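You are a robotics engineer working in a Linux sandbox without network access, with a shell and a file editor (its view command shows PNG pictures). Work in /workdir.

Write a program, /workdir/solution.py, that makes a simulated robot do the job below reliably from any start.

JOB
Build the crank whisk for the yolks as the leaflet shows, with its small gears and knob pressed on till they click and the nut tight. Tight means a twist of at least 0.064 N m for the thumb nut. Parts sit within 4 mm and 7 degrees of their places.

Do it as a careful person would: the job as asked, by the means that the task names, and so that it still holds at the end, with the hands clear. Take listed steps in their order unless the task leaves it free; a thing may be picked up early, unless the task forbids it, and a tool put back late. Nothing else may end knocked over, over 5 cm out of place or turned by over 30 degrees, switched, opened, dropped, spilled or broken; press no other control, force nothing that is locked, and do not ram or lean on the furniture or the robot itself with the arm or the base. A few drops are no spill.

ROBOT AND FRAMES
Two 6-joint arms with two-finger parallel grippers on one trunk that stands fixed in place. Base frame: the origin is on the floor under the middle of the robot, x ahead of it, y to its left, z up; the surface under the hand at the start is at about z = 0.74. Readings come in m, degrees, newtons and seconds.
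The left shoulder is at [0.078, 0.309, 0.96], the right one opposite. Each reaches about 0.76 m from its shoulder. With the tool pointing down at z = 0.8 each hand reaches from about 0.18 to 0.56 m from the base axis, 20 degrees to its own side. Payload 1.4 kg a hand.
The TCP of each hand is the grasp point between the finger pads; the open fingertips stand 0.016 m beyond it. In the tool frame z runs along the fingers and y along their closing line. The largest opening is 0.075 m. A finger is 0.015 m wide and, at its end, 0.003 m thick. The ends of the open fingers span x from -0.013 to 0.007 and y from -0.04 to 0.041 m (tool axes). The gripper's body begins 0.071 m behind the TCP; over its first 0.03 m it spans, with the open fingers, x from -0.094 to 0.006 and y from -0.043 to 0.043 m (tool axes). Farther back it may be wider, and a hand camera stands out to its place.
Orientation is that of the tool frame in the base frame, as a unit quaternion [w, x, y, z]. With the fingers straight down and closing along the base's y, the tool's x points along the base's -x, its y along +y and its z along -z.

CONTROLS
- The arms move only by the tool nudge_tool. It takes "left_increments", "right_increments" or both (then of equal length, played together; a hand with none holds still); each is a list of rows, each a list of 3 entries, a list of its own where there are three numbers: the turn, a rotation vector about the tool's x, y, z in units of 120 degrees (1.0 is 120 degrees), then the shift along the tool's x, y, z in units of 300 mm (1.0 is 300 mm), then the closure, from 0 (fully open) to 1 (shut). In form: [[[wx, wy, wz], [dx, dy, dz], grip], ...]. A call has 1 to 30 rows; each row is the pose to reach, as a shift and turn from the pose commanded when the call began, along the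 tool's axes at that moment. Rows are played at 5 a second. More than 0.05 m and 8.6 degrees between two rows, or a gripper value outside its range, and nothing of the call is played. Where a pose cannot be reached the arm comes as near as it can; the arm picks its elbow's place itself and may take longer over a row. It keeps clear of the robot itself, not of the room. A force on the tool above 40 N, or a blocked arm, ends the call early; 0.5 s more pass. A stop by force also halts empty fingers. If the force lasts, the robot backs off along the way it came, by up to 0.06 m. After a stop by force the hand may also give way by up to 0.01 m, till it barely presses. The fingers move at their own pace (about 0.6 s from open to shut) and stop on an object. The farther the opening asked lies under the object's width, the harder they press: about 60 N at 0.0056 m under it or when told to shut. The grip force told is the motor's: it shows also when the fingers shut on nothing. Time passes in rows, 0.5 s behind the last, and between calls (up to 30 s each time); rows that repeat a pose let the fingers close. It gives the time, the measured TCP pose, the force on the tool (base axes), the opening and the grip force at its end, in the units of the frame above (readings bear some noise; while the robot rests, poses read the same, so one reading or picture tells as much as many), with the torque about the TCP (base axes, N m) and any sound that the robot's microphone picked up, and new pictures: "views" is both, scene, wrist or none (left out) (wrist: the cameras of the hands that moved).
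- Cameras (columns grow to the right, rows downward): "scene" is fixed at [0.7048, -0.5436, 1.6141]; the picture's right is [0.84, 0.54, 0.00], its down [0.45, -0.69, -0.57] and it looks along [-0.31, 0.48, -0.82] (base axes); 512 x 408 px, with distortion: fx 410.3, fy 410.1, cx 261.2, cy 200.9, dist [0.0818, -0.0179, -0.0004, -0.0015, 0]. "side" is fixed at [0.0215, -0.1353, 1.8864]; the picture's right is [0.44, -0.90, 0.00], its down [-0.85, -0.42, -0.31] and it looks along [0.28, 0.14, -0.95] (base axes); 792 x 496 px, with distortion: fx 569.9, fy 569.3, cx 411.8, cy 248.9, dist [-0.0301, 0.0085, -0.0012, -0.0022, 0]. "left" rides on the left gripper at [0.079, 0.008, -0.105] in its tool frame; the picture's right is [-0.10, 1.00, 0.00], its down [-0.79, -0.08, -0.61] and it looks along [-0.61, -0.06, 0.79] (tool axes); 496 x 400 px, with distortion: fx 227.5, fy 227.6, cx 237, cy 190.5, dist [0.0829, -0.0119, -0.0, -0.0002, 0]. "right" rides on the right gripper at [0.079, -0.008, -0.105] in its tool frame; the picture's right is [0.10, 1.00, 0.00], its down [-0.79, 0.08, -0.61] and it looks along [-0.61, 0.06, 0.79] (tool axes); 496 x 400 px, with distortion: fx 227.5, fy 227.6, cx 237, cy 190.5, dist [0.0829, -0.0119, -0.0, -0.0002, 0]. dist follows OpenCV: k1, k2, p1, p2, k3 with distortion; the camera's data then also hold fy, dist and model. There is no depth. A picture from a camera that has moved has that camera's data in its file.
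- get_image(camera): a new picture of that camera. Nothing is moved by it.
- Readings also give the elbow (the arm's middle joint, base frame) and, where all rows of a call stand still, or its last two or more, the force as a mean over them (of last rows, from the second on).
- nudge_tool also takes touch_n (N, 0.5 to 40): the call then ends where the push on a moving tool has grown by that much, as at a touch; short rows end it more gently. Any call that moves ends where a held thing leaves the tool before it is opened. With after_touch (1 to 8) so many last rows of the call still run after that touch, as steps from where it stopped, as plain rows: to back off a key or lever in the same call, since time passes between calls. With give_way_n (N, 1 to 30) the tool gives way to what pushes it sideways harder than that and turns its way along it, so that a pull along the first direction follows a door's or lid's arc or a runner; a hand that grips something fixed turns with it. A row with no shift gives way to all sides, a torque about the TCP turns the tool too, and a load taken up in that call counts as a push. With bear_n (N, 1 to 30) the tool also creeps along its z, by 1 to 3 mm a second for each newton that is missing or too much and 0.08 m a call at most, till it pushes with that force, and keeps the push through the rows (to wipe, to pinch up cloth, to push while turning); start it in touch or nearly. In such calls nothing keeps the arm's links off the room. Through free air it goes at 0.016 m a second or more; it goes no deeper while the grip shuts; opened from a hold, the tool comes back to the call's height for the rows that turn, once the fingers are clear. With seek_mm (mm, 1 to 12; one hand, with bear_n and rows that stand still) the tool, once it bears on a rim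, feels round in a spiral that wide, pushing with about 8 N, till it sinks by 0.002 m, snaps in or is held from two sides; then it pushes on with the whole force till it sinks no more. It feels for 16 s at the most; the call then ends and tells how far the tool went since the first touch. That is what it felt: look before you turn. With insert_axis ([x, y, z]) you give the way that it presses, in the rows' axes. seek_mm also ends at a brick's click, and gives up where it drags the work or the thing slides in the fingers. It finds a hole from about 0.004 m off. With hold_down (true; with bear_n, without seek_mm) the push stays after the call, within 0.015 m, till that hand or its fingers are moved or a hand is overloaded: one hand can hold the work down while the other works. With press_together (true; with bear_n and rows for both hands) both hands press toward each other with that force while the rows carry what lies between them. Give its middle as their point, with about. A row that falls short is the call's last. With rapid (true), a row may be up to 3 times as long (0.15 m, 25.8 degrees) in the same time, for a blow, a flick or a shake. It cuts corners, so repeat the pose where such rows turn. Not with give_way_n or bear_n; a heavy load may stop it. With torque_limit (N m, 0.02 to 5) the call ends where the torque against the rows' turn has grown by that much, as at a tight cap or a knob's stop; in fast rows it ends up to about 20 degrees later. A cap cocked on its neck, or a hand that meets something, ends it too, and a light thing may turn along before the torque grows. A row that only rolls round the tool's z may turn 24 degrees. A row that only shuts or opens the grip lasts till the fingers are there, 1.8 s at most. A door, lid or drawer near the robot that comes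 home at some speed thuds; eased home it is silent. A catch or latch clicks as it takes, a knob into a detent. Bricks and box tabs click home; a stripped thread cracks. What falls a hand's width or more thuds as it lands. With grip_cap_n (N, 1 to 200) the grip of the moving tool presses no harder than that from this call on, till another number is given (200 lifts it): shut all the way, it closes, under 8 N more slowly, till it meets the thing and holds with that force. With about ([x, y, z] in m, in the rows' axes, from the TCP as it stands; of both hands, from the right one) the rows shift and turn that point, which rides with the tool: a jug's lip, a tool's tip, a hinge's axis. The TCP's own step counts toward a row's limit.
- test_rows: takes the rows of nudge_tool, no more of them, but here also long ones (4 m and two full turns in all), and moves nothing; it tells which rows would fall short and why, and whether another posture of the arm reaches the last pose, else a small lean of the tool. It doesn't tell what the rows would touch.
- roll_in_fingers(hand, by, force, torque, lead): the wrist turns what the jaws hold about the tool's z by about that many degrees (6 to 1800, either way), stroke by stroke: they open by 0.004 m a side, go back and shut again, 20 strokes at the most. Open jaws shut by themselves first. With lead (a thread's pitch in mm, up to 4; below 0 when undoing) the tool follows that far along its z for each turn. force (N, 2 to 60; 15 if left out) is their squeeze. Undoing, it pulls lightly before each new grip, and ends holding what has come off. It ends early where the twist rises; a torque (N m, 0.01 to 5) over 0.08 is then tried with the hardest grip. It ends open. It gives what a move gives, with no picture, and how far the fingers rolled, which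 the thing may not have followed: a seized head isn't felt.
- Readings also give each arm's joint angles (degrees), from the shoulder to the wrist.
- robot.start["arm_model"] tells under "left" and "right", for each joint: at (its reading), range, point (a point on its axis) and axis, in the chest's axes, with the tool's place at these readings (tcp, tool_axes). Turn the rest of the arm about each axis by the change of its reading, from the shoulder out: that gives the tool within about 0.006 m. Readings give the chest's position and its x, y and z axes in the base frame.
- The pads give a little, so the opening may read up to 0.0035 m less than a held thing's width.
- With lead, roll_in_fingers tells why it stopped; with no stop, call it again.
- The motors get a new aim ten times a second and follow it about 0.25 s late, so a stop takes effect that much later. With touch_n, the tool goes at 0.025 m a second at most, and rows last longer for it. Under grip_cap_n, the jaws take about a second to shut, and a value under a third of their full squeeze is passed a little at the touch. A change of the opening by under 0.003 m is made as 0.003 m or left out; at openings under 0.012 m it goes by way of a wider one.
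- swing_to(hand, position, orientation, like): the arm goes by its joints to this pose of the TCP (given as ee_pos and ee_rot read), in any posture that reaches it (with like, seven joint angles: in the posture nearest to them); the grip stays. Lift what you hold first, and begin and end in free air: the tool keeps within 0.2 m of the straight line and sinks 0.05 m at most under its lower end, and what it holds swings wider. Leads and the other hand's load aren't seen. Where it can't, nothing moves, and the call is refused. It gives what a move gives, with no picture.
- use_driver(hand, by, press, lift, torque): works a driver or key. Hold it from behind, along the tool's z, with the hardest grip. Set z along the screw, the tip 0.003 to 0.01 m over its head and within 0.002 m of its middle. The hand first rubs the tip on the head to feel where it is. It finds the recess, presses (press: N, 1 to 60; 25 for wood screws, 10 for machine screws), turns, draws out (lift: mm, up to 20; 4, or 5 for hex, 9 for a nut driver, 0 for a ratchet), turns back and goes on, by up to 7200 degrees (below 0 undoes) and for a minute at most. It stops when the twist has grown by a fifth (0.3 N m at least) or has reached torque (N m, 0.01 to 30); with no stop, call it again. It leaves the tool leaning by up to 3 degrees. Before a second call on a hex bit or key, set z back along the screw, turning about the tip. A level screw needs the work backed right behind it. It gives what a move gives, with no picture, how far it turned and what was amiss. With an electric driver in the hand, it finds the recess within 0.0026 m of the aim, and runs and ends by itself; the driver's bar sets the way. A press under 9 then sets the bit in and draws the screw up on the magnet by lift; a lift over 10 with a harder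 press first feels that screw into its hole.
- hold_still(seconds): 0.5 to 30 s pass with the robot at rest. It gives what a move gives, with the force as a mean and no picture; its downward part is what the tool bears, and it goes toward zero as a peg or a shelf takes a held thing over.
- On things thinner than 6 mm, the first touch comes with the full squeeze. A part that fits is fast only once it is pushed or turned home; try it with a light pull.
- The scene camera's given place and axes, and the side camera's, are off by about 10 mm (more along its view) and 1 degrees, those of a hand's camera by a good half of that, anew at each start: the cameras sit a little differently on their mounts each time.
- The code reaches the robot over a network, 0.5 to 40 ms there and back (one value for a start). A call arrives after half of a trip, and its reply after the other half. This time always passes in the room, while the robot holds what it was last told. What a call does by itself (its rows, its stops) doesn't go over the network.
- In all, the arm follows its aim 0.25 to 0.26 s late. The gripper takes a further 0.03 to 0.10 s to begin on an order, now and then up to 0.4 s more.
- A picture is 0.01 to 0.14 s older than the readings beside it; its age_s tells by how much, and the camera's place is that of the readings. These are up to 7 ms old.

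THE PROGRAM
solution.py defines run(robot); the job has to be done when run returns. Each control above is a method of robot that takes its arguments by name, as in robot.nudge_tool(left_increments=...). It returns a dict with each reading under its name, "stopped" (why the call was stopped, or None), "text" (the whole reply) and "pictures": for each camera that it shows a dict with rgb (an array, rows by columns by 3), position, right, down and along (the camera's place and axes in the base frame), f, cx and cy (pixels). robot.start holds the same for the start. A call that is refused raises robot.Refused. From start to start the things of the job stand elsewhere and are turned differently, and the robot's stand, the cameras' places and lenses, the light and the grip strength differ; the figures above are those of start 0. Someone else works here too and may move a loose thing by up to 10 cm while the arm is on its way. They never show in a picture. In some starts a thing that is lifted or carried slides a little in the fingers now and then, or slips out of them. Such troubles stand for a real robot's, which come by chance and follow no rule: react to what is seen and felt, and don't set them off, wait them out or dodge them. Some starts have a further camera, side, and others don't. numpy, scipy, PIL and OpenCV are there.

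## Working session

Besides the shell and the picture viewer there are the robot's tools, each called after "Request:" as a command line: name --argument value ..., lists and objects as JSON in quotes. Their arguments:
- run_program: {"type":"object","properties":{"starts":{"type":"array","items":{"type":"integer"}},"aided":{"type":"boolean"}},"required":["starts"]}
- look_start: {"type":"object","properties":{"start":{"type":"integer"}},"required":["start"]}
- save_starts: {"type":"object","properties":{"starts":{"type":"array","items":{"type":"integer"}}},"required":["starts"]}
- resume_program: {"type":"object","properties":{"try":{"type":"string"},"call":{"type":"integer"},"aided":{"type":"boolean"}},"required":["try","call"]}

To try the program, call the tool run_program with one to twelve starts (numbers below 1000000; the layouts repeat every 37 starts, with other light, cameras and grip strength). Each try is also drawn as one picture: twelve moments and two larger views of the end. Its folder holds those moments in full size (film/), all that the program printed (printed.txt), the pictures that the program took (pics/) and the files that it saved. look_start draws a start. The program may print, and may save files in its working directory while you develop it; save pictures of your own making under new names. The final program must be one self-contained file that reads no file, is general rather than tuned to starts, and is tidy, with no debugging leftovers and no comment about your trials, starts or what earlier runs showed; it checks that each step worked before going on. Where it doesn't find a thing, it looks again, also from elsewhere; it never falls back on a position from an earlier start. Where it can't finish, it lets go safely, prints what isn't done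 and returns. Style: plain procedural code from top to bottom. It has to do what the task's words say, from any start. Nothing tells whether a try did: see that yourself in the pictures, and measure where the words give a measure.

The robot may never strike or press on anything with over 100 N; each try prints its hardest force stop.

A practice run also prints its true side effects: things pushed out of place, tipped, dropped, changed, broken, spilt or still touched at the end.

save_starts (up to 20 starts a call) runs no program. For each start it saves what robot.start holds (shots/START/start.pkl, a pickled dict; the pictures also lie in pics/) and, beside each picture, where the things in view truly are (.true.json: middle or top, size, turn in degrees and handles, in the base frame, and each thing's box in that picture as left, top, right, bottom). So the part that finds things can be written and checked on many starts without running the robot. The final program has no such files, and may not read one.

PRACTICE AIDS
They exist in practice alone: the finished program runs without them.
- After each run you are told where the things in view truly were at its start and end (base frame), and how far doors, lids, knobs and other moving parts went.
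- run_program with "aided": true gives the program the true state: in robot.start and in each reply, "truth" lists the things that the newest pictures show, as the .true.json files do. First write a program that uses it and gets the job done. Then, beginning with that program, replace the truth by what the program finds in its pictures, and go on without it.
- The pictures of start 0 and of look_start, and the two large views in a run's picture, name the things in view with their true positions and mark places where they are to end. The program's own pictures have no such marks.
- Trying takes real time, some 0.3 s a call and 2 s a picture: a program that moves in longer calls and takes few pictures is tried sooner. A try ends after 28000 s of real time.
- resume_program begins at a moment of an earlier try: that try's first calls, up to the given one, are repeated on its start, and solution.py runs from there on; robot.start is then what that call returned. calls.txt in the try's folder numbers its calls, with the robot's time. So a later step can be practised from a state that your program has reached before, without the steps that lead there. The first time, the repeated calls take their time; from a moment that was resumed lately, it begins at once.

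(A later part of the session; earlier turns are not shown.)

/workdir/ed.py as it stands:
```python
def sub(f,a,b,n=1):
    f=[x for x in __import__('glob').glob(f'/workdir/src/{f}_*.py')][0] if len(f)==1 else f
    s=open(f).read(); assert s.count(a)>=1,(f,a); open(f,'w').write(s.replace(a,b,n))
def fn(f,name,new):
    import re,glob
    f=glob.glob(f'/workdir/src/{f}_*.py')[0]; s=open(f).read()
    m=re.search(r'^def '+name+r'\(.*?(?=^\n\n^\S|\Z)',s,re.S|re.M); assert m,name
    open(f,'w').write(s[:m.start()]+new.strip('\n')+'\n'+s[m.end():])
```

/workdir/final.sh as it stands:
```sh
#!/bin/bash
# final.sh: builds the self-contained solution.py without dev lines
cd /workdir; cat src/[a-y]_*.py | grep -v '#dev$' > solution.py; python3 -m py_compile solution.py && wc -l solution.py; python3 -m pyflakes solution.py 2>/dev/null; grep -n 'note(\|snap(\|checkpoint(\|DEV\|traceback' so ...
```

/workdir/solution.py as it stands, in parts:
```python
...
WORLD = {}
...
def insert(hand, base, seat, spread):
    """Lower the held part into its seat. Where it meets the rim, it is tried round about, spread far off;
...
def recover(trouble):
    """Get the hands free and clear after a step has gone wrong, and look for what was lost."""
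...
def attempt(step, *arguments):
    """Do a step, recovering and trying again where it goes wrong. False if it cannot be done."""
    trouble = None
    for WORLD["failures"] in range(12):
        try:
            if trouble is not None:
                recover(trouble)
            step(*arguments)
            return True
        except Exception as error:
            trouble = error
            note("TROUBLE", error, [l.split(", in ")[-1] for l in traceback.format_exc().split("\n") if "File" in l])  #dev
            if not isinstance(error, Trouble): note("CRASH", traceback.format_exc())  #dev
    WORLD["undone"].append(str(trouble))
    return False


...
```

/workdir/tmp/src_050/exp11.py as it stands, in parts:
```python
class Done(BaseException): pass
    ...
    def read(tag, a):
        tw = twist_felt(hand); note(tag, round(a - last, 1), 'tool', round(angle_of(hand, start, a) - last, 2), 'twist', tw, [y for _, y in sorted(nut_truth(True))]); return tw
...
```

```bash
cd /workdir && cat src/a_arm.py
```

```text
import re

import numpy as np
import cv2
from scipy.ndimage import gaussian_filter1d
from scipy.sparse import csr_matrix
from scipy.sparse.csgraph import dijkstra
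from scipy.spatial import cKDTree
from scipy.spatial.transform import Rotation

TABLE = 0.74
SIDE = {"left": 1.0, "right": -1.0}
OTHER = {"left": "right", "right": "left"}
UP = np.array([0.0, 0.0, 1.0])
DOWN = np.diag([-1.0, 1.0, -1.0])

# The arm with its upper arm upright and the tool pointing down.
JOINT_AXES = np.array([[0, 0, 1], [0, 1, 0], [0, 1, 0], [0, 1, 0], [1, 0, 0], [0, 0, 1]], float)
JOINT_POINTS = np.array([[0.06, 0, 0.96], [0.08, 0, 0.96], [0.08, 0, 1.224],
                         [0.325, 0, 1.284], [0.325, 0, 1.21], [0.325, 0, 1.21]])
TCP_HOME = np.array([0.281, 0, 1.0437])
JOINT_LOW = np.radians([-140, -80, -68, -172, -80, -114])
JOINT_HIGH = np.radians([140, 110, 78, -10, 80, 114])
LINK_MASSES = np.array([0, 1.5, 1.0, 0.45, 0.4, 0.7])
LINK_CENTRES = np.array([[0.06, 0, 0.94], [0.08, 0, 1.09], [0.2, 0, 1.27],
                         [0.36, 0, 1.25], [0.325, 0, 1.2], [0.325, 0, 1.12]])
FRICTION = np.radians([0.07, 0.35, 0.12, 0.13, 0.13, 0.13])
STIFFNESS = np.array([80, 80, 80, 10, 10, 10])
PLAY = np.radians([0.115, 0, 0, 0, 0, 0.035])
WRIST_PLAY = np.radians([0, 0, 0, 0.125, 0.1, 0])
MOST_SAG = np.radians(5)

# What separates the true arm from its readings: base shift and turn, joint offsets,
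# camera shift and turn, sag per newton metre of joints 2 to 5, and a factor on the play.
ERROR_MEAN = np.r_[0, 0, 0, np.radians([0, -1, 0]), np.radians([0, 0.3, 0.3, 0, 0, 0]), np.zeros(6),
                   np.radians([0.037, 0.03, 0.33, 0.35]), 1.0]
ERROR_SPREAD = np.r_[0.012, 0.012, 0.003, np.radians([0.5, 0.5, 0.5]), np.radians([0.5, 0.5, 0.5, 3, 2, 1.5]),
                     0.006, 0.006, 0.006, np.radians([0.8, 0.8, 0.8]),
                     np.radians([0.008, 0.02, 0.08, 0.1]), 0.15]

WORLD = {}
ARMS = {}


class Trouble(Exception):
    """A step did not go as planned."""


class Lost(Trouble):
    """The whisk does not show in its place."""


def unit(v):
    return np.asarray(v, float) / np.linalg.norm(v, axis=-1, keepdims=True)


def turn(v):
    """Rotation matrices of rotation vectors."""
    return Rotation.from_rotvec(v).as_matrix()


def turn_vector(R):
    return Rotation.from_matrix(R).as_rotvec()


def frame(R=np.eye(3), p=(0, 0, 0)):
    R = np.asarray(R)
    M = np.zeros(R.shape[:-2] + (4, 4))
    M[..., :3, :3], M[..., :3, 3], M[..., 3, 3] = R, p, 1
    return M


def inverse(M):
    R = np.swapaxes(M[..., :3, :3], -1, -2)
    return frame(R, -(R @ M[..., :3, 3:])[..., 0])


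def place(M, points):
    return np.asarray(points) @ M[:3, :3].T + M[:3, 3]


def shifted(M, d):
    return frame(M[..., :3, :3], M[..., :3, 3] + d)


def yaw_turn(degrees):
    return turn(UP * np.radians(degrees))


def heading(v):
    return np.degrees(np.arctan2(v[1], v[0]))


def wrap(degrees):
    return (degrees + 180) % 360 - 180


def angle_between(a, b):
    return np.degrees(np.arccos(np.clip(unit(a) @ unit(b), -1, 1)))


def tool_turn(yaw, pitch=0.0, roll=0.0):
    """Tool pointing down, leaning by pitch toward the heading yaw, with its camera behind it."""
    return Rotation.from_euler("ZYX", [yaw, -pitch, roll], degrees=True).as_matrix() @ DOWN


def between(A, B, share):
    w = turn_vector(A[:3, :3].T @ B[:3, :3])
    return frame(A[:3, :3] @ turn(w * share), A[:3, 3] + (B[:3, 3] - A[:3, 3]) * share)


def nudged(M, twist):
    """Poses shifted by the first half of a twist and turned in place by its second half."""
    return frame(turn(twist[..., 3:]) @ M[..., :3, :3], M[..., :3, 3] + twist[..., :3])


def twist_between(A, B):
    return np.concatenate([B[..., :3, 3] - A[..., :3, 3],
                           turn_vector(B[..., :3, :3] @ np.swapaxes(A[..., :3, :3], -1, -2))], -1)


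def shoulder(hand):
    return np.array([0.06, 0.3 * SIDE[hand], 0.96])


def link_frames(hand, q):
    q = np.asarray(q)
    M, links = frame(p=(0, 0.3 * SIDE[hand], 0)), []
    for j in range(6):
        R = turn(q[..., j, None] * JOINT_AXES[j])
        M = M @ frame(R, JOINT_POINTS[j] - R @ JOINT_POINTS[j])
        links.append(M)
    return links


def forward(hand, q):
    return link_frames(hand, q)[-1] @ frame(DOWN, TCP_HOME)


def backward(hand, M):
    """Joint angles for a read pose; beyond reach, the elbow's angle runs past its limit."""
    R = M[..., :3, :3]
    W = M[..., :3, 3] - 0.1663 * R[..., 2] - 0.044 * R[..., 0] - shoulder(hand)
    q1 = np.arctan2(W[..., 1], W[..., 0])
    Q = turn(-q1[..., None] * UP) @ R @ DOWN
    lean = np.arctan2(Q[..., 0, 2], Q[..., 2, 2])
    q5 = -np.arcsin(np.clip(Q[..., 1, 2], -1, 1))
    q6 = np.arctan2(Q[..., 1, 0], Q[..., 1, 1])
    r = np.hypot(W[..., 0], W[..., 1]) - 0.02 + 0.074 * np.sin(lean)
    z = W[..., 2] + 0.074 * np.cos(lean)
    a, b, d = 0.264, np.hypot(0.245, 0.06), np.hypot(r, z)
    q2 = np.arctan2(r, z) - np.arccos(np.clip((a * a + d * d - b * b) / (2 * a * d), -1, 1))
    q3 = np.pi / 2 + np.arctan2(0.06, 0.245) - np.arccos(np.clip((a * a + b * b - d * d) / (2 * a * b), -1, 1))
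    return np.stack([q1, q2, q3, lean - q2 - q3, q5, q6], -1)


def gravity_torques(hand, q):
    links = link_frames(hand, q)
    moment, mass, torques = 0.0, 0.0, []
    for j in range(5, -1, -1):
        R, p = links[j][..., :3, :3], links[j][..., :3, 3]
        moment = moment + LINK_MASSES[j] * (R @ LINK_CENTRES[j] + p)
        mass += LINK_MASSES[j]
        lever = moment - mass * (R @ JOINT_POINTS[j] + p)
        torques.append((np.cross(lever, -9.81 * UP) * (R @ JOINT_AXES[j])).sum(-1))
    return np.stack(torques[::-1], -1)


def true_tool(hand, q, play=0.0, errors=None):
    """Where the tool truly is when the motors read q."""
    e = ARMS[hand]["errors"] if errors is None else errors
    torques = gravity_torques(hand, q)
    q = q + e[6:12] + np.r_[0, e[18:22], 0] * torques + WRIST_PLAY * np.tanh(torques / 0.05) + e[22] * play
    R = turn(e[3:6])
    return frame(R, shoulder(hand) - R @ shoulder(hand) + e[:3]) @ forward(hand, q)


def camera_mount(hand, errors=None):
    """Where a camera sits on its hand: as the robot gives it or, with errors, in truth."""
    e = np.zeros(23) if errors is None else errors
    return ARMS[hand]["given"] @ frame(turn(e[15:18]), e[12:15])


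def joints_for(hand, M, play=0.0):
    """The motor angles that truly bring the tool to M (one pose or a stack of them)."""
    aim = M
    for _ in range(3):
        q = backward(hand, aim)
        aim = forward(hand, q) @ inverse(true_tool(hand, q, play)) @ M
    return backward(hand, aim)


def tool(hand):
    arm = ARMS[hand]
    return true_tool(hand, arm["q"], arm["play"])


def camera_frame(picture):
    u, _, v = np.linalg.svd(np.array([picture["right"], picture["down"], picture["along"]]).T)
    return frame(u @ v, picture["position"])


def read_pose(hand, reply):
    w, x, y, z = reply[hand + "_ee_rot"]
    return frame(Rotation.from_quat([x, y, z, w]).as_matrix(), reply[hand + "_ee_pos"])


def given_mount(hand, reply):
    """The place that the robot gives for a camera on its hand: the usual one, unless it differs beyond the noise."""
    R = Rotation.from_euler("ZYZ", [-174.4 * SIDE[hand], 37.727, -90.035], degrees=True).as_matrix()
    usual = frame(R, (0.0792, 0.0077 * SIDE[hand], -0.10477))
    change = twist_between(usual, inverse(read_pose(hand, reply)) @ camera_frame(reply["pictures"][hand]))
    return nudged(usual, change * np.repeat(np.linalg.norm(change.reshape(2, 3), axis=1) > (0.001, 0.007), 3))


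def read_joints(hand, reply):
    """The motor angles in a reply; a camera's place tells them more finely than the tool's pose does."""
    picture = reply["pictures"].get(hand)
    if picture is not None:
        return backward(hand, camera_frame(picture) @ inverse(camera_mount(hand)))
    return backward(hand, read_pose(hand, reply))


def listen(reply):
    if "snap" in reply["text"] or "click" in reply["text"]:
        WORLD["clicked"] = True


def take_readings(reply, hand, via=()):
    """Note a reply for the hand that moved; via are the joint angles that it passed."""
    arm = ARMS[hand]
    q = read_joints(hand, reply)
    way = [arm["q"]] + [v + (q - via[-1]) for v in via[:-1]] + [q]
    for a, b in zip(way, way[1:]):
        arm["play"] = np.clip(arm["play"] - (b - a), -PLAY, PLAY)
    arm.update(q=q, gap=reply[hand + "_finger_gap"], squeeze=reply[hand + "_finger_force"],
               twist=reply[hand + "_wrist_torque"][2])
    WORLD["reply"] = reply
    listen(reply)


def begin(robot):
    WORLD.update(robot=robot, reply=robot.start, things=[], doubted=[], undone=[], sweeps=0, floor=TABLE,
                 table=(0.3, -0.35, 0.55), random=np.random.default_rng(0))
    for hand in SIDE:
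        ARMS[hand] = dict(given=given_mount(hand, robot.start), errors=ERROR_MEAN.copy())
        q = read_joints(hand, robot.start)
        ARMS[hand].update(q=q, aim=q.copy(), play=np.zeros(6), sag=np.zeros(6), grip=0.0, held=None, barred=False, trail=[q])
        take_readings(robot.start, hand)


def grip_for(gap):
    return float(np.clip(1 - gap / 0.075, 0, 1))


def rows_for(hand, aims, grips):
    steps = inverse(forward(hand, ARMS[hand]["aim"])) @ forward(hand, aims)
    return {hand + "_increments": [[(np.degrees(turn_vector(D[:3, :3])) / 120).tolist(), (D[:3, 3] / 0.3).tolist(), float(g)]
                                   for D, g in zip(steps, grips)]}


def play_rows(hand, aims, grips, **options):
    """Send motor aims as the rows of one call. The arm halts before a row that it cannot reach, and is then barred."""
    arm, robot, aims = ARMS[hand], WORLD["robot"], np.array(aims)
    short = np.any(aims != arm["aim"]) and re.search(r"short: row (\d+)", robot.test_rows(**rows_for(hand, aims, grips))["text"])
    if short:
        note("BARRED", hand, np.degrees(aims[int(short[1]) - 1]).round(), body_room(hand, aims[int(short[1]) - 1]), arms_apart(hand, aims[int(short[1]) - 1]), short.string[:150])  #dev
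        count = int(short[1]) - 1
        aims[count:] = aims[count - 1] if count else arm["aim"]
    reply = robot.nudge_tool(**rows_for(hand, aims, grips), **options)
    take_readings(reply, hand, [] if reply["stopped"] else list(aims))
    missed = re.search(r"out of reach.*?row (\d+)", reply["text"])
    if missed:
        note("REACH", hand, np.degrees(arm["q"]).round(), body_room(hand, arm["q"]), arms_apart(hand, arm["q"]), np.degrees(aims[-1]).round())  #dev
        aims = np.r_[[arm["aim"]], aims][:int(missed[1])]
    arm.update(aim=arm["q"].copy() if reply["stopped"] else aims[-1], grip=float(grips[-1]), barred=bool(short or missed))
    return reply


def relax(hand):
    """Make the pose where an arm stands the one that its motors aim at."""
    arm, reply = ARMS[hand], WORLD["reply"]
    here = backward(hand, read_pose(hand, reply))
    take_readings(WORLD["robot"].swing_to(hand=hand, position=list(reply[hand + "_ee_pos"]), orientation=list(reply[hand + "_ee_rot"]),
                                          like=list(reply[hand + "_joint angles"])), hand)
    arm.update(aim=here, sag=np.zeros(6))


def jacobian(hand, q, point):
    """How each joint shifts a point of the tool and turns the tool, as columns."""
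    links = link_frames(hand, q)
    axes = np.array([M[:3, :3] @ axis for M, axis in zip(links, JOINT_AXES)])
    pivots = np.array([place(M, p) for M, p in zip(links, JOINT_POINTS)])
    return np.c_[np.cross(axes, point - pivots), axes].T


def load_lead(hand, q):
    """How far the motors must aim beyond a posture to bear what the hand holds."""
    arm = ARMS[hand]
    if arm["held"] is None:
        return np.zeros(6)
    kind = arm["held"]["kind"]
    middle = spot_of(kind, forward(hand, q) @ arm["hold"])
    return 9.81 * HANDLING[kind]["mass"] * jacobian(hand, q, middle)[2] / STIFFNESS


def row_count(hand, a, b, speed):
    """Rows needed between two postures at a speed in metres per row."""
    poses = forward(hand, np.linspace(a, b, 21))
    steps = twist_between(poses[:-1], poses[1:])
    shift, angle = np.linalg.norm(steps[:, :3], axis=1).max(), np.degrees(np.linalg.norm(steps[:, 3:], axis=1).max())
    return int(np.ceil(max(1, 20 * shift / speed, 20 * angle / min(7.0, 400 * speed))))


def drive(hand, way, extra=0.0, free=True, grip=None, rest=1, **options):
    """Pass joint angles row by row, leading each joint by its friction, its play and its sag.

    extra is added to the aims, to push. After a move in free air the sag is reckoned anew.
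    """
    arm = ARMS[hand]
    play, last, aims = arm["play"], arm["q"], []
    lead = np.clip(arm["aim"] - arm["q"] - arm["sag"] - load_lead(hand, last), -FRICTION, FRICTION)
    for row in way:
        change = row - play - last
        moving = np.abs(change) > np.radians(0.02)
        play = np.where(moving, -PLAY * np.sign(change), play)
        lead = np.where(moving, FRICTION * np.sign(change), lead)
        last = np.where(moving, row - play, last)
        aims.append(last + lead + arm["sag"] + load_lead(hand, last))
    aims = list(np.array(aims) + extra)
    aims = list(np.linspace(arm["aim"], aims[0], row_count(hand, arm["aim"], aims[0], 0.045) + 1)[1:-1]) + aims
    aims += [aims[-1]] * rest
    for part in np.array_split(aims, (len(aims) + 23) // 24):
        reply = play_rows(hand, part, [arm["grip"] if grip is None else grip] * len(part), **options)
        if reply["stopped"] or arm["barred"]:
            return reply
    if free and arm["held"] is not None: weigh(hand, last)  #dev
    sag = arm["sag"] + 0.5 * (last - arm["q"])
    if free and np.abs(sag).max() < MOST_SAG and np.linalg.norm((forward(hand, last) - forward(hand, arm["q"]))[:3, 3]) < 0.01:
        arm["sag"] = sag
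    return reply


def swing(hand, postures, speed=0.035, **options):
    """Go by the joints through postures, easing into the last one."""
    way = [ARMS[hand]["q"]]
    for q in np.reshape(postures, (-1, 6)):
        way += list(np.linspace(way[-1], q, row_count(hand, way[-1], q, speed) + 1)[1:])
    ease = [way[-1] + (way[-2] - way[-1]) * share for share in (0.4, 0.1, 0)]
    return drive(hand, way[1:-1] + ease, **options)


def move(hand, goal, speed=0.012, **options):
    """Go in a straight line to a true tool pose, easing in."""
    here = tool(hand)
    count = row_count(hand, ARMS[hand]["q"], joints_for(hand, goal), speed)
    shares = np.r_[1:count, count - 0.4, count - 0.1, count] / count
    return drive(hand, joints_for(hand, np.array([between(here, goal, s) for s in shares])), **options)


def set_grip(hand, grip, **options):
    return play_rows(hand, [ARMS[hand]["aim"]] * 3, [grip] * 3, **options)


def shut_on(hand, width, **options):
    """Shut the fingers on something of a known width, slowly till they have met it."""
    grips = [grip_for(gap) for gap in width + np.array([0.006, 0.0025, -0.001, -0.0045]) if gap > 0.012] + [1.0] * 3
    return play_rows(hand, [ARMS[hand]["aim"]] * len(grips), grips, **options)
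```

```bash
cd /workdir && cat src/l_nut.py; sed -n 60,330p src/f_find.py
```

```text
def spun(start, degrees, turned=0.0):
    """A tool pose on the nut, turned clockwise round it, and lowered as far as the nut sinks when it is turned so far."""
    R, axis = yaw_turn(-degrees), place(start, NUT_FOOT)
    return frame(R, axis - R @ axis - UP * PITCH * min(turned, THREAD) / 360) @ start


def free_arc(hand, start, nut):
    """How many degrees back and on the tool can turn round the nut."""
    ends = []
    for way in (-1, 1):
        poses = np.array([spun(start, way * angle, turned) for angle in range(5, 225, 5) for turned in (0, THREAD)])
        q = joints_for(hand, poses)
        free = (joint_margin(q) > 1) & (np.abs(q[:, 5]) < JOINT_HIGH[5] - 0.05) & (body_room(hand, q) > 0.01)
        free &= ball_room(*arm_balls(hand, q), obstacles(), 0.01) > 0.005
        free &= hand_room(poses, HAND_BALLS, obstacles(nut)) > 0.005
        ends.append(way * 5 * (np.cumprod(free).sum() // 2))
    return ends


def nut_grip(nut, foot):
    """The hand and the tool pose for the longest strokes round a nut whose foot is at some place, and their arc."""
    options = []
    for hand in SIDE:
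        for lean in (0, 6, -6, 12, -12, 20, -20):
            turns = np.array([tool_turn(yaw, lean) for yaw in range(0, 360, 10)])
            poses = frame(turns, foot - turns @ NUT_FOOT)
            costs = with_leeway(pose_costs(hand, poses, opening("nut"), 0.025, obstacles(nut)), 2)
            if np.isfinite(costs).any():
                first, last = free_arc(hand, poses[costs.argmin()], nut)
                merit = np.log(last - first + 1) - abs(lean) / 14 + 0.3 * WORLD["failures"] * WORLD["random"].random()
                options += [(merit, hand, poses[costs.argmin()], first, last)] * int(last - first >= 40)
    if not options:
        raise Trouble("there is no room to turn the nut")
    note("nut grip", [(o[1][0], round(angle_between(o[2][:3, 2], -UP)), o[3], o[4], round(o[0], 2)) for o in options])  #dev
    return max(options, key=lambda option: option[0])[1:]


def twist_felt(hand):
    """The torque against a clockwise turn, as a mean over some readings."""
    twists = []
    for _ in range(4):
        take_readings(WORLD["robot"].hold_still(seconds=0.5), hand)
        twists.append(ARMS[hand]["twist"])
    return np.mean(twists)


def angle_of(hand, start, near):
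    """How many degrees the tool has turned clockwise from a pose, given about how many it is."""
    return near + wrap(heading(start[:2, 1]) - heading(tool(hand)[:2, 1]) - near)


def tighten(hand, start, angles, turned, enough):
    """Bear down hard, so that the lid keeps still, and twist on through some angles till the torque is enough.
    True if it got so. The twist is then taken off, without turning the nut back."""
    for angle in angles:
        press(hand, [spun(start, angle, turned)], NUT_FOOT, 2.5 * NUT_PUSH)
        twist = twist_felt(hand)
        note("  tighten", angle, angle_of(hand, start, angle), twist, enough, nut_truth())  #dev
        if twist > enough:
            break
    press(hand, [spun(start, angle_of(hand, start, angle), turned)], NUT_FOOT, 2.5 * NUT_PUSH)
    return twist > enough


def release_nut(hand, pose):
    press(hand, [pose], NUT_FOOT, 0)
    set_grip(hand, grip_for(opening("nut")), grip_cap_n=200)


def grip_nut(hand, pose):
    """Take the nut where it sits on its stud, softly at first."""
    width = HANDLING["nut"]["width"] / 1000
    settle(hand, pose, 0.0008)
    shut_on(hand, width, grip_cap_n=15)
    set_grip(hand, 1.0, grip_cap_n=200)
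    note("  grip nut", 1000 * (tool(hand) - pose)[:3, 3], 1000 * ARMS[hand]["gap"])  #dev
    if abs(ARMS[hand]["gap"] - width) > 0.004 or np.linalg.norm((tool(hand) - pose)[:3, 3]) > 0.007:
        raise Trouble("the nut is not between the fingers")


def run_down(hand, nut, start, first, last):
    """Turn the nut stroke by stroke, pushing down to keep the whisk still. True once it is tight: it has met
    its stop, with NUT_TWIST more torque than it took while it ran freely."""
    arm, angle, stops, running = ARMS[hand], 0.0, 0, [0.035]
    for strokes in range(200):
        turned = nut["turned"]
        if turned > THREAD + 1080 or last - first < 20:
            break
        if angle > last - 4 or not strokes:
            release_nut(hand, spun(start, angle, turned))
            drive(hand, joints_for(hand, np.array([spun(start, a, turned) for a in np.r_[angle:first:-6, first]])), free=False)
            angle = first = angle_of(hand, start, (angle + first) / 2) + 3 if arm["barred"] else first
            grip_nut(hand, spun(start, angle, turned))
        press(hand, [spun(start, angle, turned)], NUT_FOOT, NUT_PUSH)
        step = np.clip((THREAD - 30 - turned) / 24, 1, 6)
        turns = step * np.arange(1, 1 + np.clip((last - angle + 2) // step, 1, 24))
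        poses = np.array([spun(start, angle + t, turned + t) for t in turns])
        way = joints_for(hand, poses)
        push = np.array([push_lead(hand, q, place(M, NUT_FOOT), NUT_PUSH) for q, M in zip(way, poses)])
        stopped = drive(hand, way, push, free=False, rest=0, torque_limit=0.1)["stopped"]
        reached, tight = angle + turns[-1], False
        note("  turn", round(turned), round(angle), round(angle_of(hand, start, reached)), arm["twist"], round(1000 * (tool(hand) - start)[2, 3], 1), stopped, nut_truth())  #dev
        if arm["barred"] and not stopped:
            reached = last = angle_of(hand, start, reached)
        elif stopped or THREAD - 5 < turned + turns[-1] < THREAD + 60:
            stops += 1
            reached = angle_of(hand, start, reached)
            angles = np.arange(reached, max(min(reached + 9, last + 2), reached + 2.5), 0.6)
            enough = np.mean(running) + max(NUT_TWIST - 0.01 * max(stops - 7, 0), 0.075)
            tight = tighten(hand, start, angles, turned + reached - angle, enough)
            reached = angle_of(hand, start, reached)
        elif turned + turns[-1] < THREAD - 90:
            stops, running = 0, running + [arm["twist"]]
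        angle, nut["turned"] = reached, turned + reached - angle
        if tight:
            note("  screwed", nut["turned"], arm["twist"], nut_truth())  #dev
            return True
    return False


def nut_height(nut, lid):
    """How far the nut is seen to sit over the end of its thread."""
    if not any(sight_part(nut, lid) for _ in range(3)):
        raise Lost("the nut is not to be seen on its stud")
    return (inverse(lid["pose"]) @ nut["pose"])[2, 3] - 0.0675


def screw_down():
    """Screw the nut tight from wherever it sits on its stud."""
    nut, lid = built("nut")[0], built("lid")[0]
    turned = THREAD - 360 * nut_height(nut, lid) / PITCH
    if abs(nut.setdefault("turned", 0.0) - turned) > 720:
        nut["turned"] = np.clip(turned, 0, THREAD - 60)
    hand, start, first, last = nut_grip(nut, place(lid["pose"], in_mm(*POST, 67.5)[:3, 3]) + UP * PITCH * THREAD / 360)
    if not (park(OTHER[hand]) or park(hand) and park(OTHER[hand])):
        raise Trouble("the other arm cannot make way")
    set_grip(hand, grip_for(opening("nut")))
    go_to(hand, shifted(start, UP * 0.025))
    if not lower(hand, spun(start, 0, nut["turned"]), (0.012, 0)):
        raise Trouble("the fingers do not get round the nut")
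    try:
        tight = run_down(hand, nut, start, first, last)
    finally:
        release_nut(hand, spun(start, angle_of(hand, start, (first + last) / 2), nut["turned"]))
        nut["pose"] = lid["pose"] @ in_mm(*POST, 67.5 + 1000 * PITCH * max(THREAD - nut["turned"], 0) / 360)
        lift(hand, 0.04)
    if not tight or nut_height(nut, lid) > 0.002:
        raise Trouble("the nut is not tight")
            fine = np.clip(sample(cv2.GaussianBlur(grey, (0, 0), 0.7) - cv2.GaussianBlur(grey, (0, 0), 2), pixels) / 0.06, -1, 1)
            total[near] += np.c_[shades(view, pixels), fine, fine ** 2] * weight[:, None]
            weights[near] += weight
    total = (total / weights[..., None]).astype(np.float32)
    return dict(grid=grid, shades=total[..., :3], relief=total[..., 4] - total[..., 3] ** 2, seen=weights > 1)


def likeness(chart, shade, tolerance):
    return np.exp(-(((chart["shades"] - shade) * (1, 1, 0.4)) ** 2).sum(-1) / tolerance ** 2).astype(np.float32) * chart["seen"]


def on_table(points, margin=0.0):
    front, right, left = WORLD["table"]
    x, y = points[..., 0], points[..., 1]
    return (x > front + margin) & (y > right + margin) & (y < left - margin)


def find_table(chart):
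    """The table's front edge and its two sides; the wall stands at the left one."""
    x, y = chart["grid"][:, 0, 0], chart["grid"][0, :, 1]
    grey = (np.abs(chart["shades"][..., :2]).max(-1) < 0.09) & (chart["shades"][..., 2] > -0.4) & chart["seen"]
    front = x[np.argmax(gaussian_filter1d(grey[:, (y > -0.3) & (y < 0.5)].mean(1), 1) > 0.45)]
    band = (x > front + 0.02) & (x < front + 0.35)
    share = (grey[band].sum(0) + 1) / (chart["seen"][band].sum(0) + 4)
    right = y[np.convolve(share, np.ones(round(TABLE_WIDTH / MAP_STEP)), "valid").argmax()]
    WORLD["table"] = front, right, right + TABLE_WIDTH


def best_place(chart, merit, weights, yaws, allowed=1.0):
    """The allowed place and the turn at which a pattern of weights gathers most of a map."""
    axis = np.arange(-115, 116) * MAP_STEP
    offsets = np.stack(np.broadcast_arrays(axis[:, None], axis[None]), -1)
    best = (-np.inf,)
    for yaw in yaws:
        pattern = weights(*np.moveaxis(offsets @ yaw_turn(yaw)[:2, :2], -1, 0)).astype(np.float32)
        gain = cv2.filter2D(merit, -1, pattern / np.abs(pattern).sum(), borderType=cv2.BORDER_CONSTANT) * allowed
        best = max(best, (gain.max(), yaw, gain.argmax()))
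    return best[0], frame(yaw_turn(best[1]), np.r_[chart["grid"].reshape(-1, 3)[best[2], :2], TABLE])


def views_of(views, point, count=5, farthest=0.45):
    """The nearest pictures that show a point."""
    around = point + shift_grid(0.015, 0.015)
    ranked = []
    for k, view in enumerate(views):
        d = point - view["camera"][:3, 3]
        share = sample(view["clear"], project(view, around)).mean()
        if share > 0.5 and 0.5 * np.linalg.norm(d) < d @ view["camera"][:3, 2] and np.linalg.norm(d) < farthest:
            ranked.append((np.linalg.norm(d) / share, k))
    return [views[k] for _, k in sorted(ranked)[:count]]


def find_furniture(chart, views):
    """The two boards, the wooden one with its pegs toward the robot, and the leaflet behind them."""
    table = on_table(chart["grid"])
    for kind, shade in zip(BOARDS, ((-0.2, -0.12, -0.04), (0.24, -0.13, -0.33))):
        half = SHAPES[kind][0]["outline"].max(0)
        share, pose = best_place(chart, likeness(chart, shade, 0.15) * table,
                                 lambda u, v: (np.abs(u) < half[0]) & (np.abs(v) < half[1]), range(-180, 0, 2))
        if share > 0.15:
            pose = fit_pose(SHAPES[kind], pose, views_of(views, pose[:3, 3], 8), [8, 8, 0.01, 0.01, 0.01, 3],
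                            reaches=(8, 5, 3, 2))
            WORLD["things"].append(dict(kind=kind, pose=pose))
    share, pose = best_place(chart, likeness(chart, (0.07, -0.18, 0.05), 0.13) * table,
                             lambda u, v: (np.abs(u) < 0.21) * (np.abs(v) < 0.025) * np.sign(v),
                             np.arange(-115, -64, 1.5), on_table(chart["grid"], 0.35))
    if share > 0.05:
        WORLD["things"].append(dict(kind="leaflet", pose=pose @ frame(turn([np.radians(72), 0, 0]))))


def find_room(views):
    """The table and what furniture is on it."""
    WORLD.update(things=[], table=(0.3, -0.35, 0.55))
    for hand in SIDE:
        colours = [bare_colour(view) for view in views if view["hand"] == hand]
        ARMS[hand]["white"] = np.median([colour for colour in colours if colour is not None], 0)
    chart = table_map(views, *WHOLE_AREA, 0.01)
    find_table(chart)
    find_furniture(chart, views)


def level_at(points, inset=0.0):
    """The height of the table or of a board under points."""
    levels = np.full(points.shape[:-1], TABLE)
    for thing in WORLD["things"]:
        if thing["kind"] in BOARDS:
            flat = place(inverse(thing["pose"]), points)[..., :2]
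            levels[(np.abs(flat) < SHAPES[thing["kind"]][0]["outline"].max(0) - inset).all(-1)] = TABLE + 0.01
    return levels


def deck():
    """The middle and the radius of what a part would come to lie on if it fell into or onto the whisk."""
    for kind, height, radius in (("cover", 0.0194, 0.067), ("lid", 0.015, 0.068), ("bowl", 0.0055, 0.056)):
        for thing in built(kind):
            return place(thing["pose"], height * UP), radius
    return np.zeros(3), 0.0


def on_deck(points):
    middle, radius = deck()
    return (np.linalg.norm((points - middle)[..., :2], axis=-1) < radius) & (points[..., 2] > middle[2] - 0.03)


def ground_at(points, inset=0.0):
    """The height of the whisk's deck, the table or a board under points; far lower beyond the table's edge."""
    return np.where(on_deck(points), deck()[0][2], level_at(points, inset) - 0.1 * ~on_table(points, inset))


def spot_of(kind, pose):
    return place(pose, np.array(KINDS[kind]["spot"]) / 1000)


def set_down(kind, R, spot, highest=np.inf):
    """The pose of a part so turned, with its middle over spot, that just touches what is under it up to some height."""
    pose = frame(R, spot - R @ KINDS[kind]["spot"] / 1000)
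    points = place(pose, SKINS[kind][::3])
    return shifted(pose, UP * (np.minimum(ground_at(points, 0.002), highest) - points[:, 2]).max())


def spins(kind):
    return [yaw_turn(spin) for spin in np.arange(0, KINDS[kind]["repeat"] - 0.1, KINDS[kind]["yaw_step"])]


def covers_near(point, but=None):
    """The shapes that may hide something at a point."""
    return [(SHAPES[t["kind"]], t["pose"]) for t in WORLD["things"] if t is not but and t["kind"] != "leaflet"
            and np.linalg.norm(t["pose"][:2, 3] - point[:2]) < (0.25 if t["kind"] in BOARDS else 0.13)]


def polish(kind, pose, views, covers):
    """Fit a loose part closely, given that it lies on something. Returns the trust in its pose, and that pose."""
    solids = SHAPES[kind]
    pose = free = fit_pose(solids, pose, views, [3, 3, 3, 6, 6, 6], covers)
    points = place(pose, SKINS[kind])
    propped = on_deck(spot_of(kind, pose))
    even = not propped and np.ptp(level_at(points)) == 0 and (on_table(points) | (points[:, 2] > TABLE - 0.006)).all()
    tilt = angle_between(pose[:3, 2], UP)
    lean = min((rest - tilt for rest in KINDS[kind]["rests"]), key=abs)
    lying = abs(lean) < (14 if even else 3)
    R = turn(unit(np.cross(UP, pose[:3, 2]) + 1e-9) * np.radians(lean * lying)) @ pose[:3, :3]
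    spot = spot_of(kind, pose)
    rise = spot_of(kind, set_down(kind, R, spot))[2] - spot[2]
    sight = unit(views[0]["camera"][:3, 3] - spot)
    if even or abs(rise) > 0.002:
        pose = set_down(kind, R, spot + sight * rise / max(sight[2], 0.5))
    sway = (0.1 if abs(R[2, 2]) > 0.99 else 2) if lying else 4
    pose = fit_pose(solids, pose, views, [3, 3, 0.1 if even else 0.7, sway, sway, 6], covers, (3, 2, 1.5))
    fits = (trust(kind, pose, views, covers), pose), ((0.95 if propped else 0.7) * trust(kind, free, views, covers), free)
    return max(fits, key=lambda fit: fit[0])


def locate(kind, views, spot, reach, rests, covers):
    """The best pose of a part whose middle is within reach of spot. Returns the trust in it, and that pose."""
    solids, best = SHAPES[kind], (-1.0, None)
    around = spot + shift_grid(np.ptp(SKINS[kind], axis=0).max() / 2 + reach, 0.005)
    overhung = kind == "beater" and not on_table(around).all()
    uneven = np.ptp(level_at(around)) > 0 or overhung or on_deck(spot)
    highest = deck()[0][2] if on_deck(spot) else TABLE if uneven else np.inf
    lean = (4 if kind in ("bowl", "lid", "cover") else 11) if uneven else 2
    for tilt in rests + [rests[0] + 20] * overhung:
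        tipped = turn([0, np.radians(tilt), 0])
        turns = [yaw_turn(yaw) @ tipped for yaw in range(0, 360, 8 if kind == "beater" else 20)]
        poses = [set_down(kind, R, spot, highest) for R in (turns if tilt % 180 else tipped @ spins(kind))]
        ranked = search_pose(solids, poses, views[:4], shift_grid(reach, 0.0025, (0, 0.005, 0.01) if uneven else (0,)), 1.5)
        for _, pose in ranked[:3 + 2 * uneven]:
            for _ in range(1 + uneven):
                pose = hunt_pose(solids, pose, views, [2, 2, 2 if uneven else 0.5, lean, lean, 4], covers, spot_of(kind, pose))
                if KINDS[kind]["repeat"] < 360:
                    pose = search_pose(solids, pose @ frame(spins(kind)), views, shift_grid(0.001, 0.001), 0.0)[0][1]
            best = max(best, polish(kind, pose, views, covers), key=lambda entry: entry[0])
    return best


def patches(chart, kind):
    """Places in a map that look like a kind of part, likeliest first."""
    spec, grid = KINDS[kind], chart["grid"]
    if kind == "cover":
        radii = np.hypot(*np.mgrid[-9:10, -9:10]) * MAP_STEP
        ring, hole = (cv2.filter2D(chart["shades"][..., 2], -1, mask / mask.sum())
                      for mask in ((radii > 0.012) & (radii < 0.017), radii < 0.009))
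        merit = np.clip(np.minimum(ring + 0.1, ring - hole), 0, 1) * 2
    elif spec["shade"]:
        merit = likeness(chart, spec["shade"], 0.13 + 0.19 * np.linalg.norm(spec["shade"][:2]))
    else:
        steps = cv2.morphologyEx(grid[..., 2], cv2.MORPH_GRADIENT, np.ones((4, 4))) > 0
        merit = 3 * chart["relief"] * np.where(steps, 0.25, 1)
    small, blur = spec["size"] == 6, spec["size"] / 1000 / MAP_STEP
    merit = merit * on_table(grid, 0.004 if small else 0.008)
    merit = cv2.GaussianBlur(merit, (0, 0), blur) - small * cv2.GaussianBlur(merit, (0, 0), 3 * blur)
    peaks = (merit == cv2.dilate(merit, np.ones((17, 17)))) & (merit > 0.1)
    return grid[peaks][np.argsort(-merit[peaks])]


def shade_of(kind, pose, views):
    """The middle shade of a part's outer faces in pictures."""
    solids = [solid for solid in SHAPES[kind] if not solid["clear"]]
    points = place(pose, surface(solids, 0.004))
    seen = []
    for view in views:
        pixels = project(view, points)
        seen.append(shades(view, pixels)[sample(view["clear"], pixels) > 0.99])
    return np.median(np.concatenate(seen + [np.zeros((1, 3))]), 0)


def overlap(a, b):
    """The share of one thing's surface that lies at or in another."""
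    near = cKDTree(place(b["pose"], SKINS[b["kind"]])).query(place(a["pose"], SKINS[a["kind"]][::3]), distance_upper_bound=0.004)
    return np.isfinite(near[0]).mean()


def missing_kinds():
    known = [thing["kind"] for thing in WORLD["things"]]
    return [kind for kind, spec in KINDS.items() for _ in range(spec["count"] - known.count(kind))]


def admit(fit, least):
    """Add a find to the known things if it is missing, well borne out, and lies in no other part."""
    parts = [thing for thing in WORLD["things"] if thing["kind"] in KINDS]
    if fit["kind"] not in missing_kinds() or fit["trust"] < least or any(overlap(fit, part) > 0.3 for part in parts):
        return False
    WORLD["things"].append(fit)
    return True


def shown(kind, pose, views, covers=()):
    """How well pictures show a part's edges: about 1 or more where it truly is."""
    return support(SHAPES[kind], pose, views, covers) / KINDS[kind]["support"]


def trust(kind, pose, views, covers):
    """How far the edges and the colour in pictures bear a part out: about 1 or more where it truly is.
    Any long straight edge bears out much of a beater, but does so as well where that is slid along its axis."""
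    edges = shown(kind, pose, views, covers)
    if kind == "beater":
        wires = [support(SHAPES[kind][1:], shifted(pose, pose[:3, 2] * slide), views, covers) for slide in (0, -0.009, 0.009)]
        return min(1.15 * edges, (wires[0] - 0.8 * np.mean(wires[1:])) / 0.155)
    usual = KINDS[kind]["shade"] or (0, 0, 0)
    off = np.linalg.norm((shade_of(kind, pose, views) - usual) * (1, 1, 0.3 * bool(KINDS[kind]["shade"])))
    return edges / (1 + (off / (0.3 + 0.55 * np.linalg.norm(usual[:2]))) ** 4)


def doubts_of(kind, pose):
    """How often a part was thought to be about here and then did not show."""
    return sum(k == kind and np.linalg.norm(at - spot_of(kind, pose)) < 0.02 for k, at in WORLD["doubted"])


def find_parts(views, low, high, least, tries):
    """Look in an area for the parts that are missing, and add what is found with some least trust to the known things."""
    WORLD["fits"] = {}  #dev
    for kinds in [[kind] for kind in KINDS if KINDS[kind]["shade"]] + [[kind for kind in KINDS if not KINDS[kind]["shade"]]]:
        count, fits = sum(map(missing_kinds().count, kinds)), []
        if not count:
            continue
        chart = table_map(views, low, high, {"cover": 0.033, "beater": 0.0}.get(kinds[0], 0.008))
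        for spot in patches(chart, kinds[0])[:2 * count + tries]:
            near = [dict(view, fields={}) for view in views_of(views, spot)]
            for kind in kinds:
                if kind in missing_kinds() and len(near) > 1:
                    reach = 0.01 if KINDS[kind]["size"] < 7 else 0.025 if KINDS[kind]["shade"] else 0.033
                    score, pose = locate(kind, near, spot, reach, KINDS[kind]["rests"], covers_near(spot))
                    fits.append(dict(kind=kind, pose=pose, trust=(score > 0.5) * score * 0.8 ** doubts_of(kind, pose)))
                    if admit(fits[-1], 1.0):
                        break
        WORLD["fits"][kinds[0]] = [(f["kind"][0]+'%.2f'%(f["trust"])) for f in fits]  #dev
        for fit in sorted(fits, key=lambda entry: -entry["trust"]):
            admit(fit, least)
```

```bash
cd /workdir && cat > /tmp/e3.py <<'EOF'
import sys; sys.path.insert(0,'/workdir')
from ed import *
sub('m','''            if trouble is not None:
                recover(trouble)
''','''            if trouble is not None:
                print(f"At {WORLD['reply']['time_s']:.0f} s, trying again: {trouble}")
                recover(trouble)
''')
sub('a','import re\n','''"""Build the crank whisk as its leaflet shows.

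The arms are first calibrated on the table's grain. Parts are found, and followed in the fingers, by fitting the edges
of their shapes to the hand cameras' pictures. One hand carries each part while the other hand's camera watches it go
into its seat; every step is checked by sight, sound or torque, and tried again where it went wrong.
"""
import re
''')
EOF
python3 /tmp/e3.py; cat > lint.py <<'EOF'
import ast,builtins,symtable,re
src=open('solution.py').read(); tree=ast.parse(src)
top=symtable.symtable(src,'s','exec')
defined={s.get_name() for s in top.get_symbols() if s.is_assigned() or s.is_imported() or s.is_namespace()}
used=set()
def walk(t,path):
    for s in t.get_symbols():
        if s.is_referenced() and (s.is_global() or t is top):
            used.add(s.get_name())
            if s.get_name() not in defined and not hasattr(builtins,s.get_name()): print('UNDEFINED',path,s.get_name())
    for c in t.get_children(): walk(c,path+[c.get_name()])
walk(top,[])
print('unused globals',defined-used)
for f in ast.walk(tree):
    if isinstance(f,ast.FunctionDef):
        st={n.id for n in ast.walk(f) if isinstance(n,ast.Name) and isinstance(n.ctx,ast.Store)}|{a.arg for a in f.args.args}
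        ld={n.id for n in ast.walk(f) if isinstance(n,ast.Name) and isinstance(n.ctx,ast.Load)}
        if st-ld-{'_'}: print('unused local',f.name,st-ld-{'_'})
print('long lines',[(i+1,len(l)) for i,l in enumerate(src.split('\n')) if len(l)>135])
print([l for l in src.split('\n') if re.search(r'open\(|pickle|truth|#dev|import os',l)])
EOF
./final.sh; python3 lint.py; grep -n 'squeeze' solution.py; grep -n '#' solution.py | cut -c1-170
```

```text
2892 solution.py
unused globals {'k', 'wire', 'on_level', 'run'}
unused local survey {'misfit'}
long lines [(935, 136), (2224, 136)]
['    """Where a camera sits on its hand: as the robot gives it or, with errors, in truth."""']
242:    arm.update(q=q, gap=reply[hand + "_finger_gap"], squeeze=reply[hand + "_finger_force"],
23:# The arm with its upper arm upright and the tool pointing down.
39:# What separates the true arm from its readings: base shift and turn, joint offsets,
40:# camera shift and turn, sag per newton metre of joints 2 to 5, and a factor on the play.
374:# A finger's outline as its camera sees it (x, outward from the pad, z), and its convex pieces.
902:# Sizes are in mm, from the middle of each part's foot.
934:# Under the clear cover the lid is told by its own edges together with those of the cover and the crank's hub.
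946:# count: how many there are; shade: redness, blueness and lightness against the table (None for steel);
947:# spot, size: the middle of its patch in a picture, and its blur; yaw_step: how finely its turn is searched;
948:# repeat: after how many degrees it looks the same; rests: the tilts at which it lies still, the usual one first;
949:# support: the share of its edges that pictures of it show at the least.
989:# Balls along the links: the joint that carries each, its place in the upright arm, and its radius.
997:# Beyond this angle of the elbow, what is learnt about an arm's sag holds nowhere else.
1495:# Postures of the left arm, high over the table, that tell the errors of its joints apart.
1687:# How each part is gripped and fitted, in kg, mm and degrees. width: between the pads; stretches: heights where the
1688:# pads may touch; lean: how far the fingers may point off its axis; round: whether its turn is of no matter;
1689:# tip: how far it may lean when let go and still come to rest as meant; rise: from how high over its seat it is
1690:# lowered; entry: the height where it begins to fit closely; rest: the height where it stays till pressed or turned.
2717:# The leaflet's steps: each part, the part that bears it, and its seat on that one.
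```

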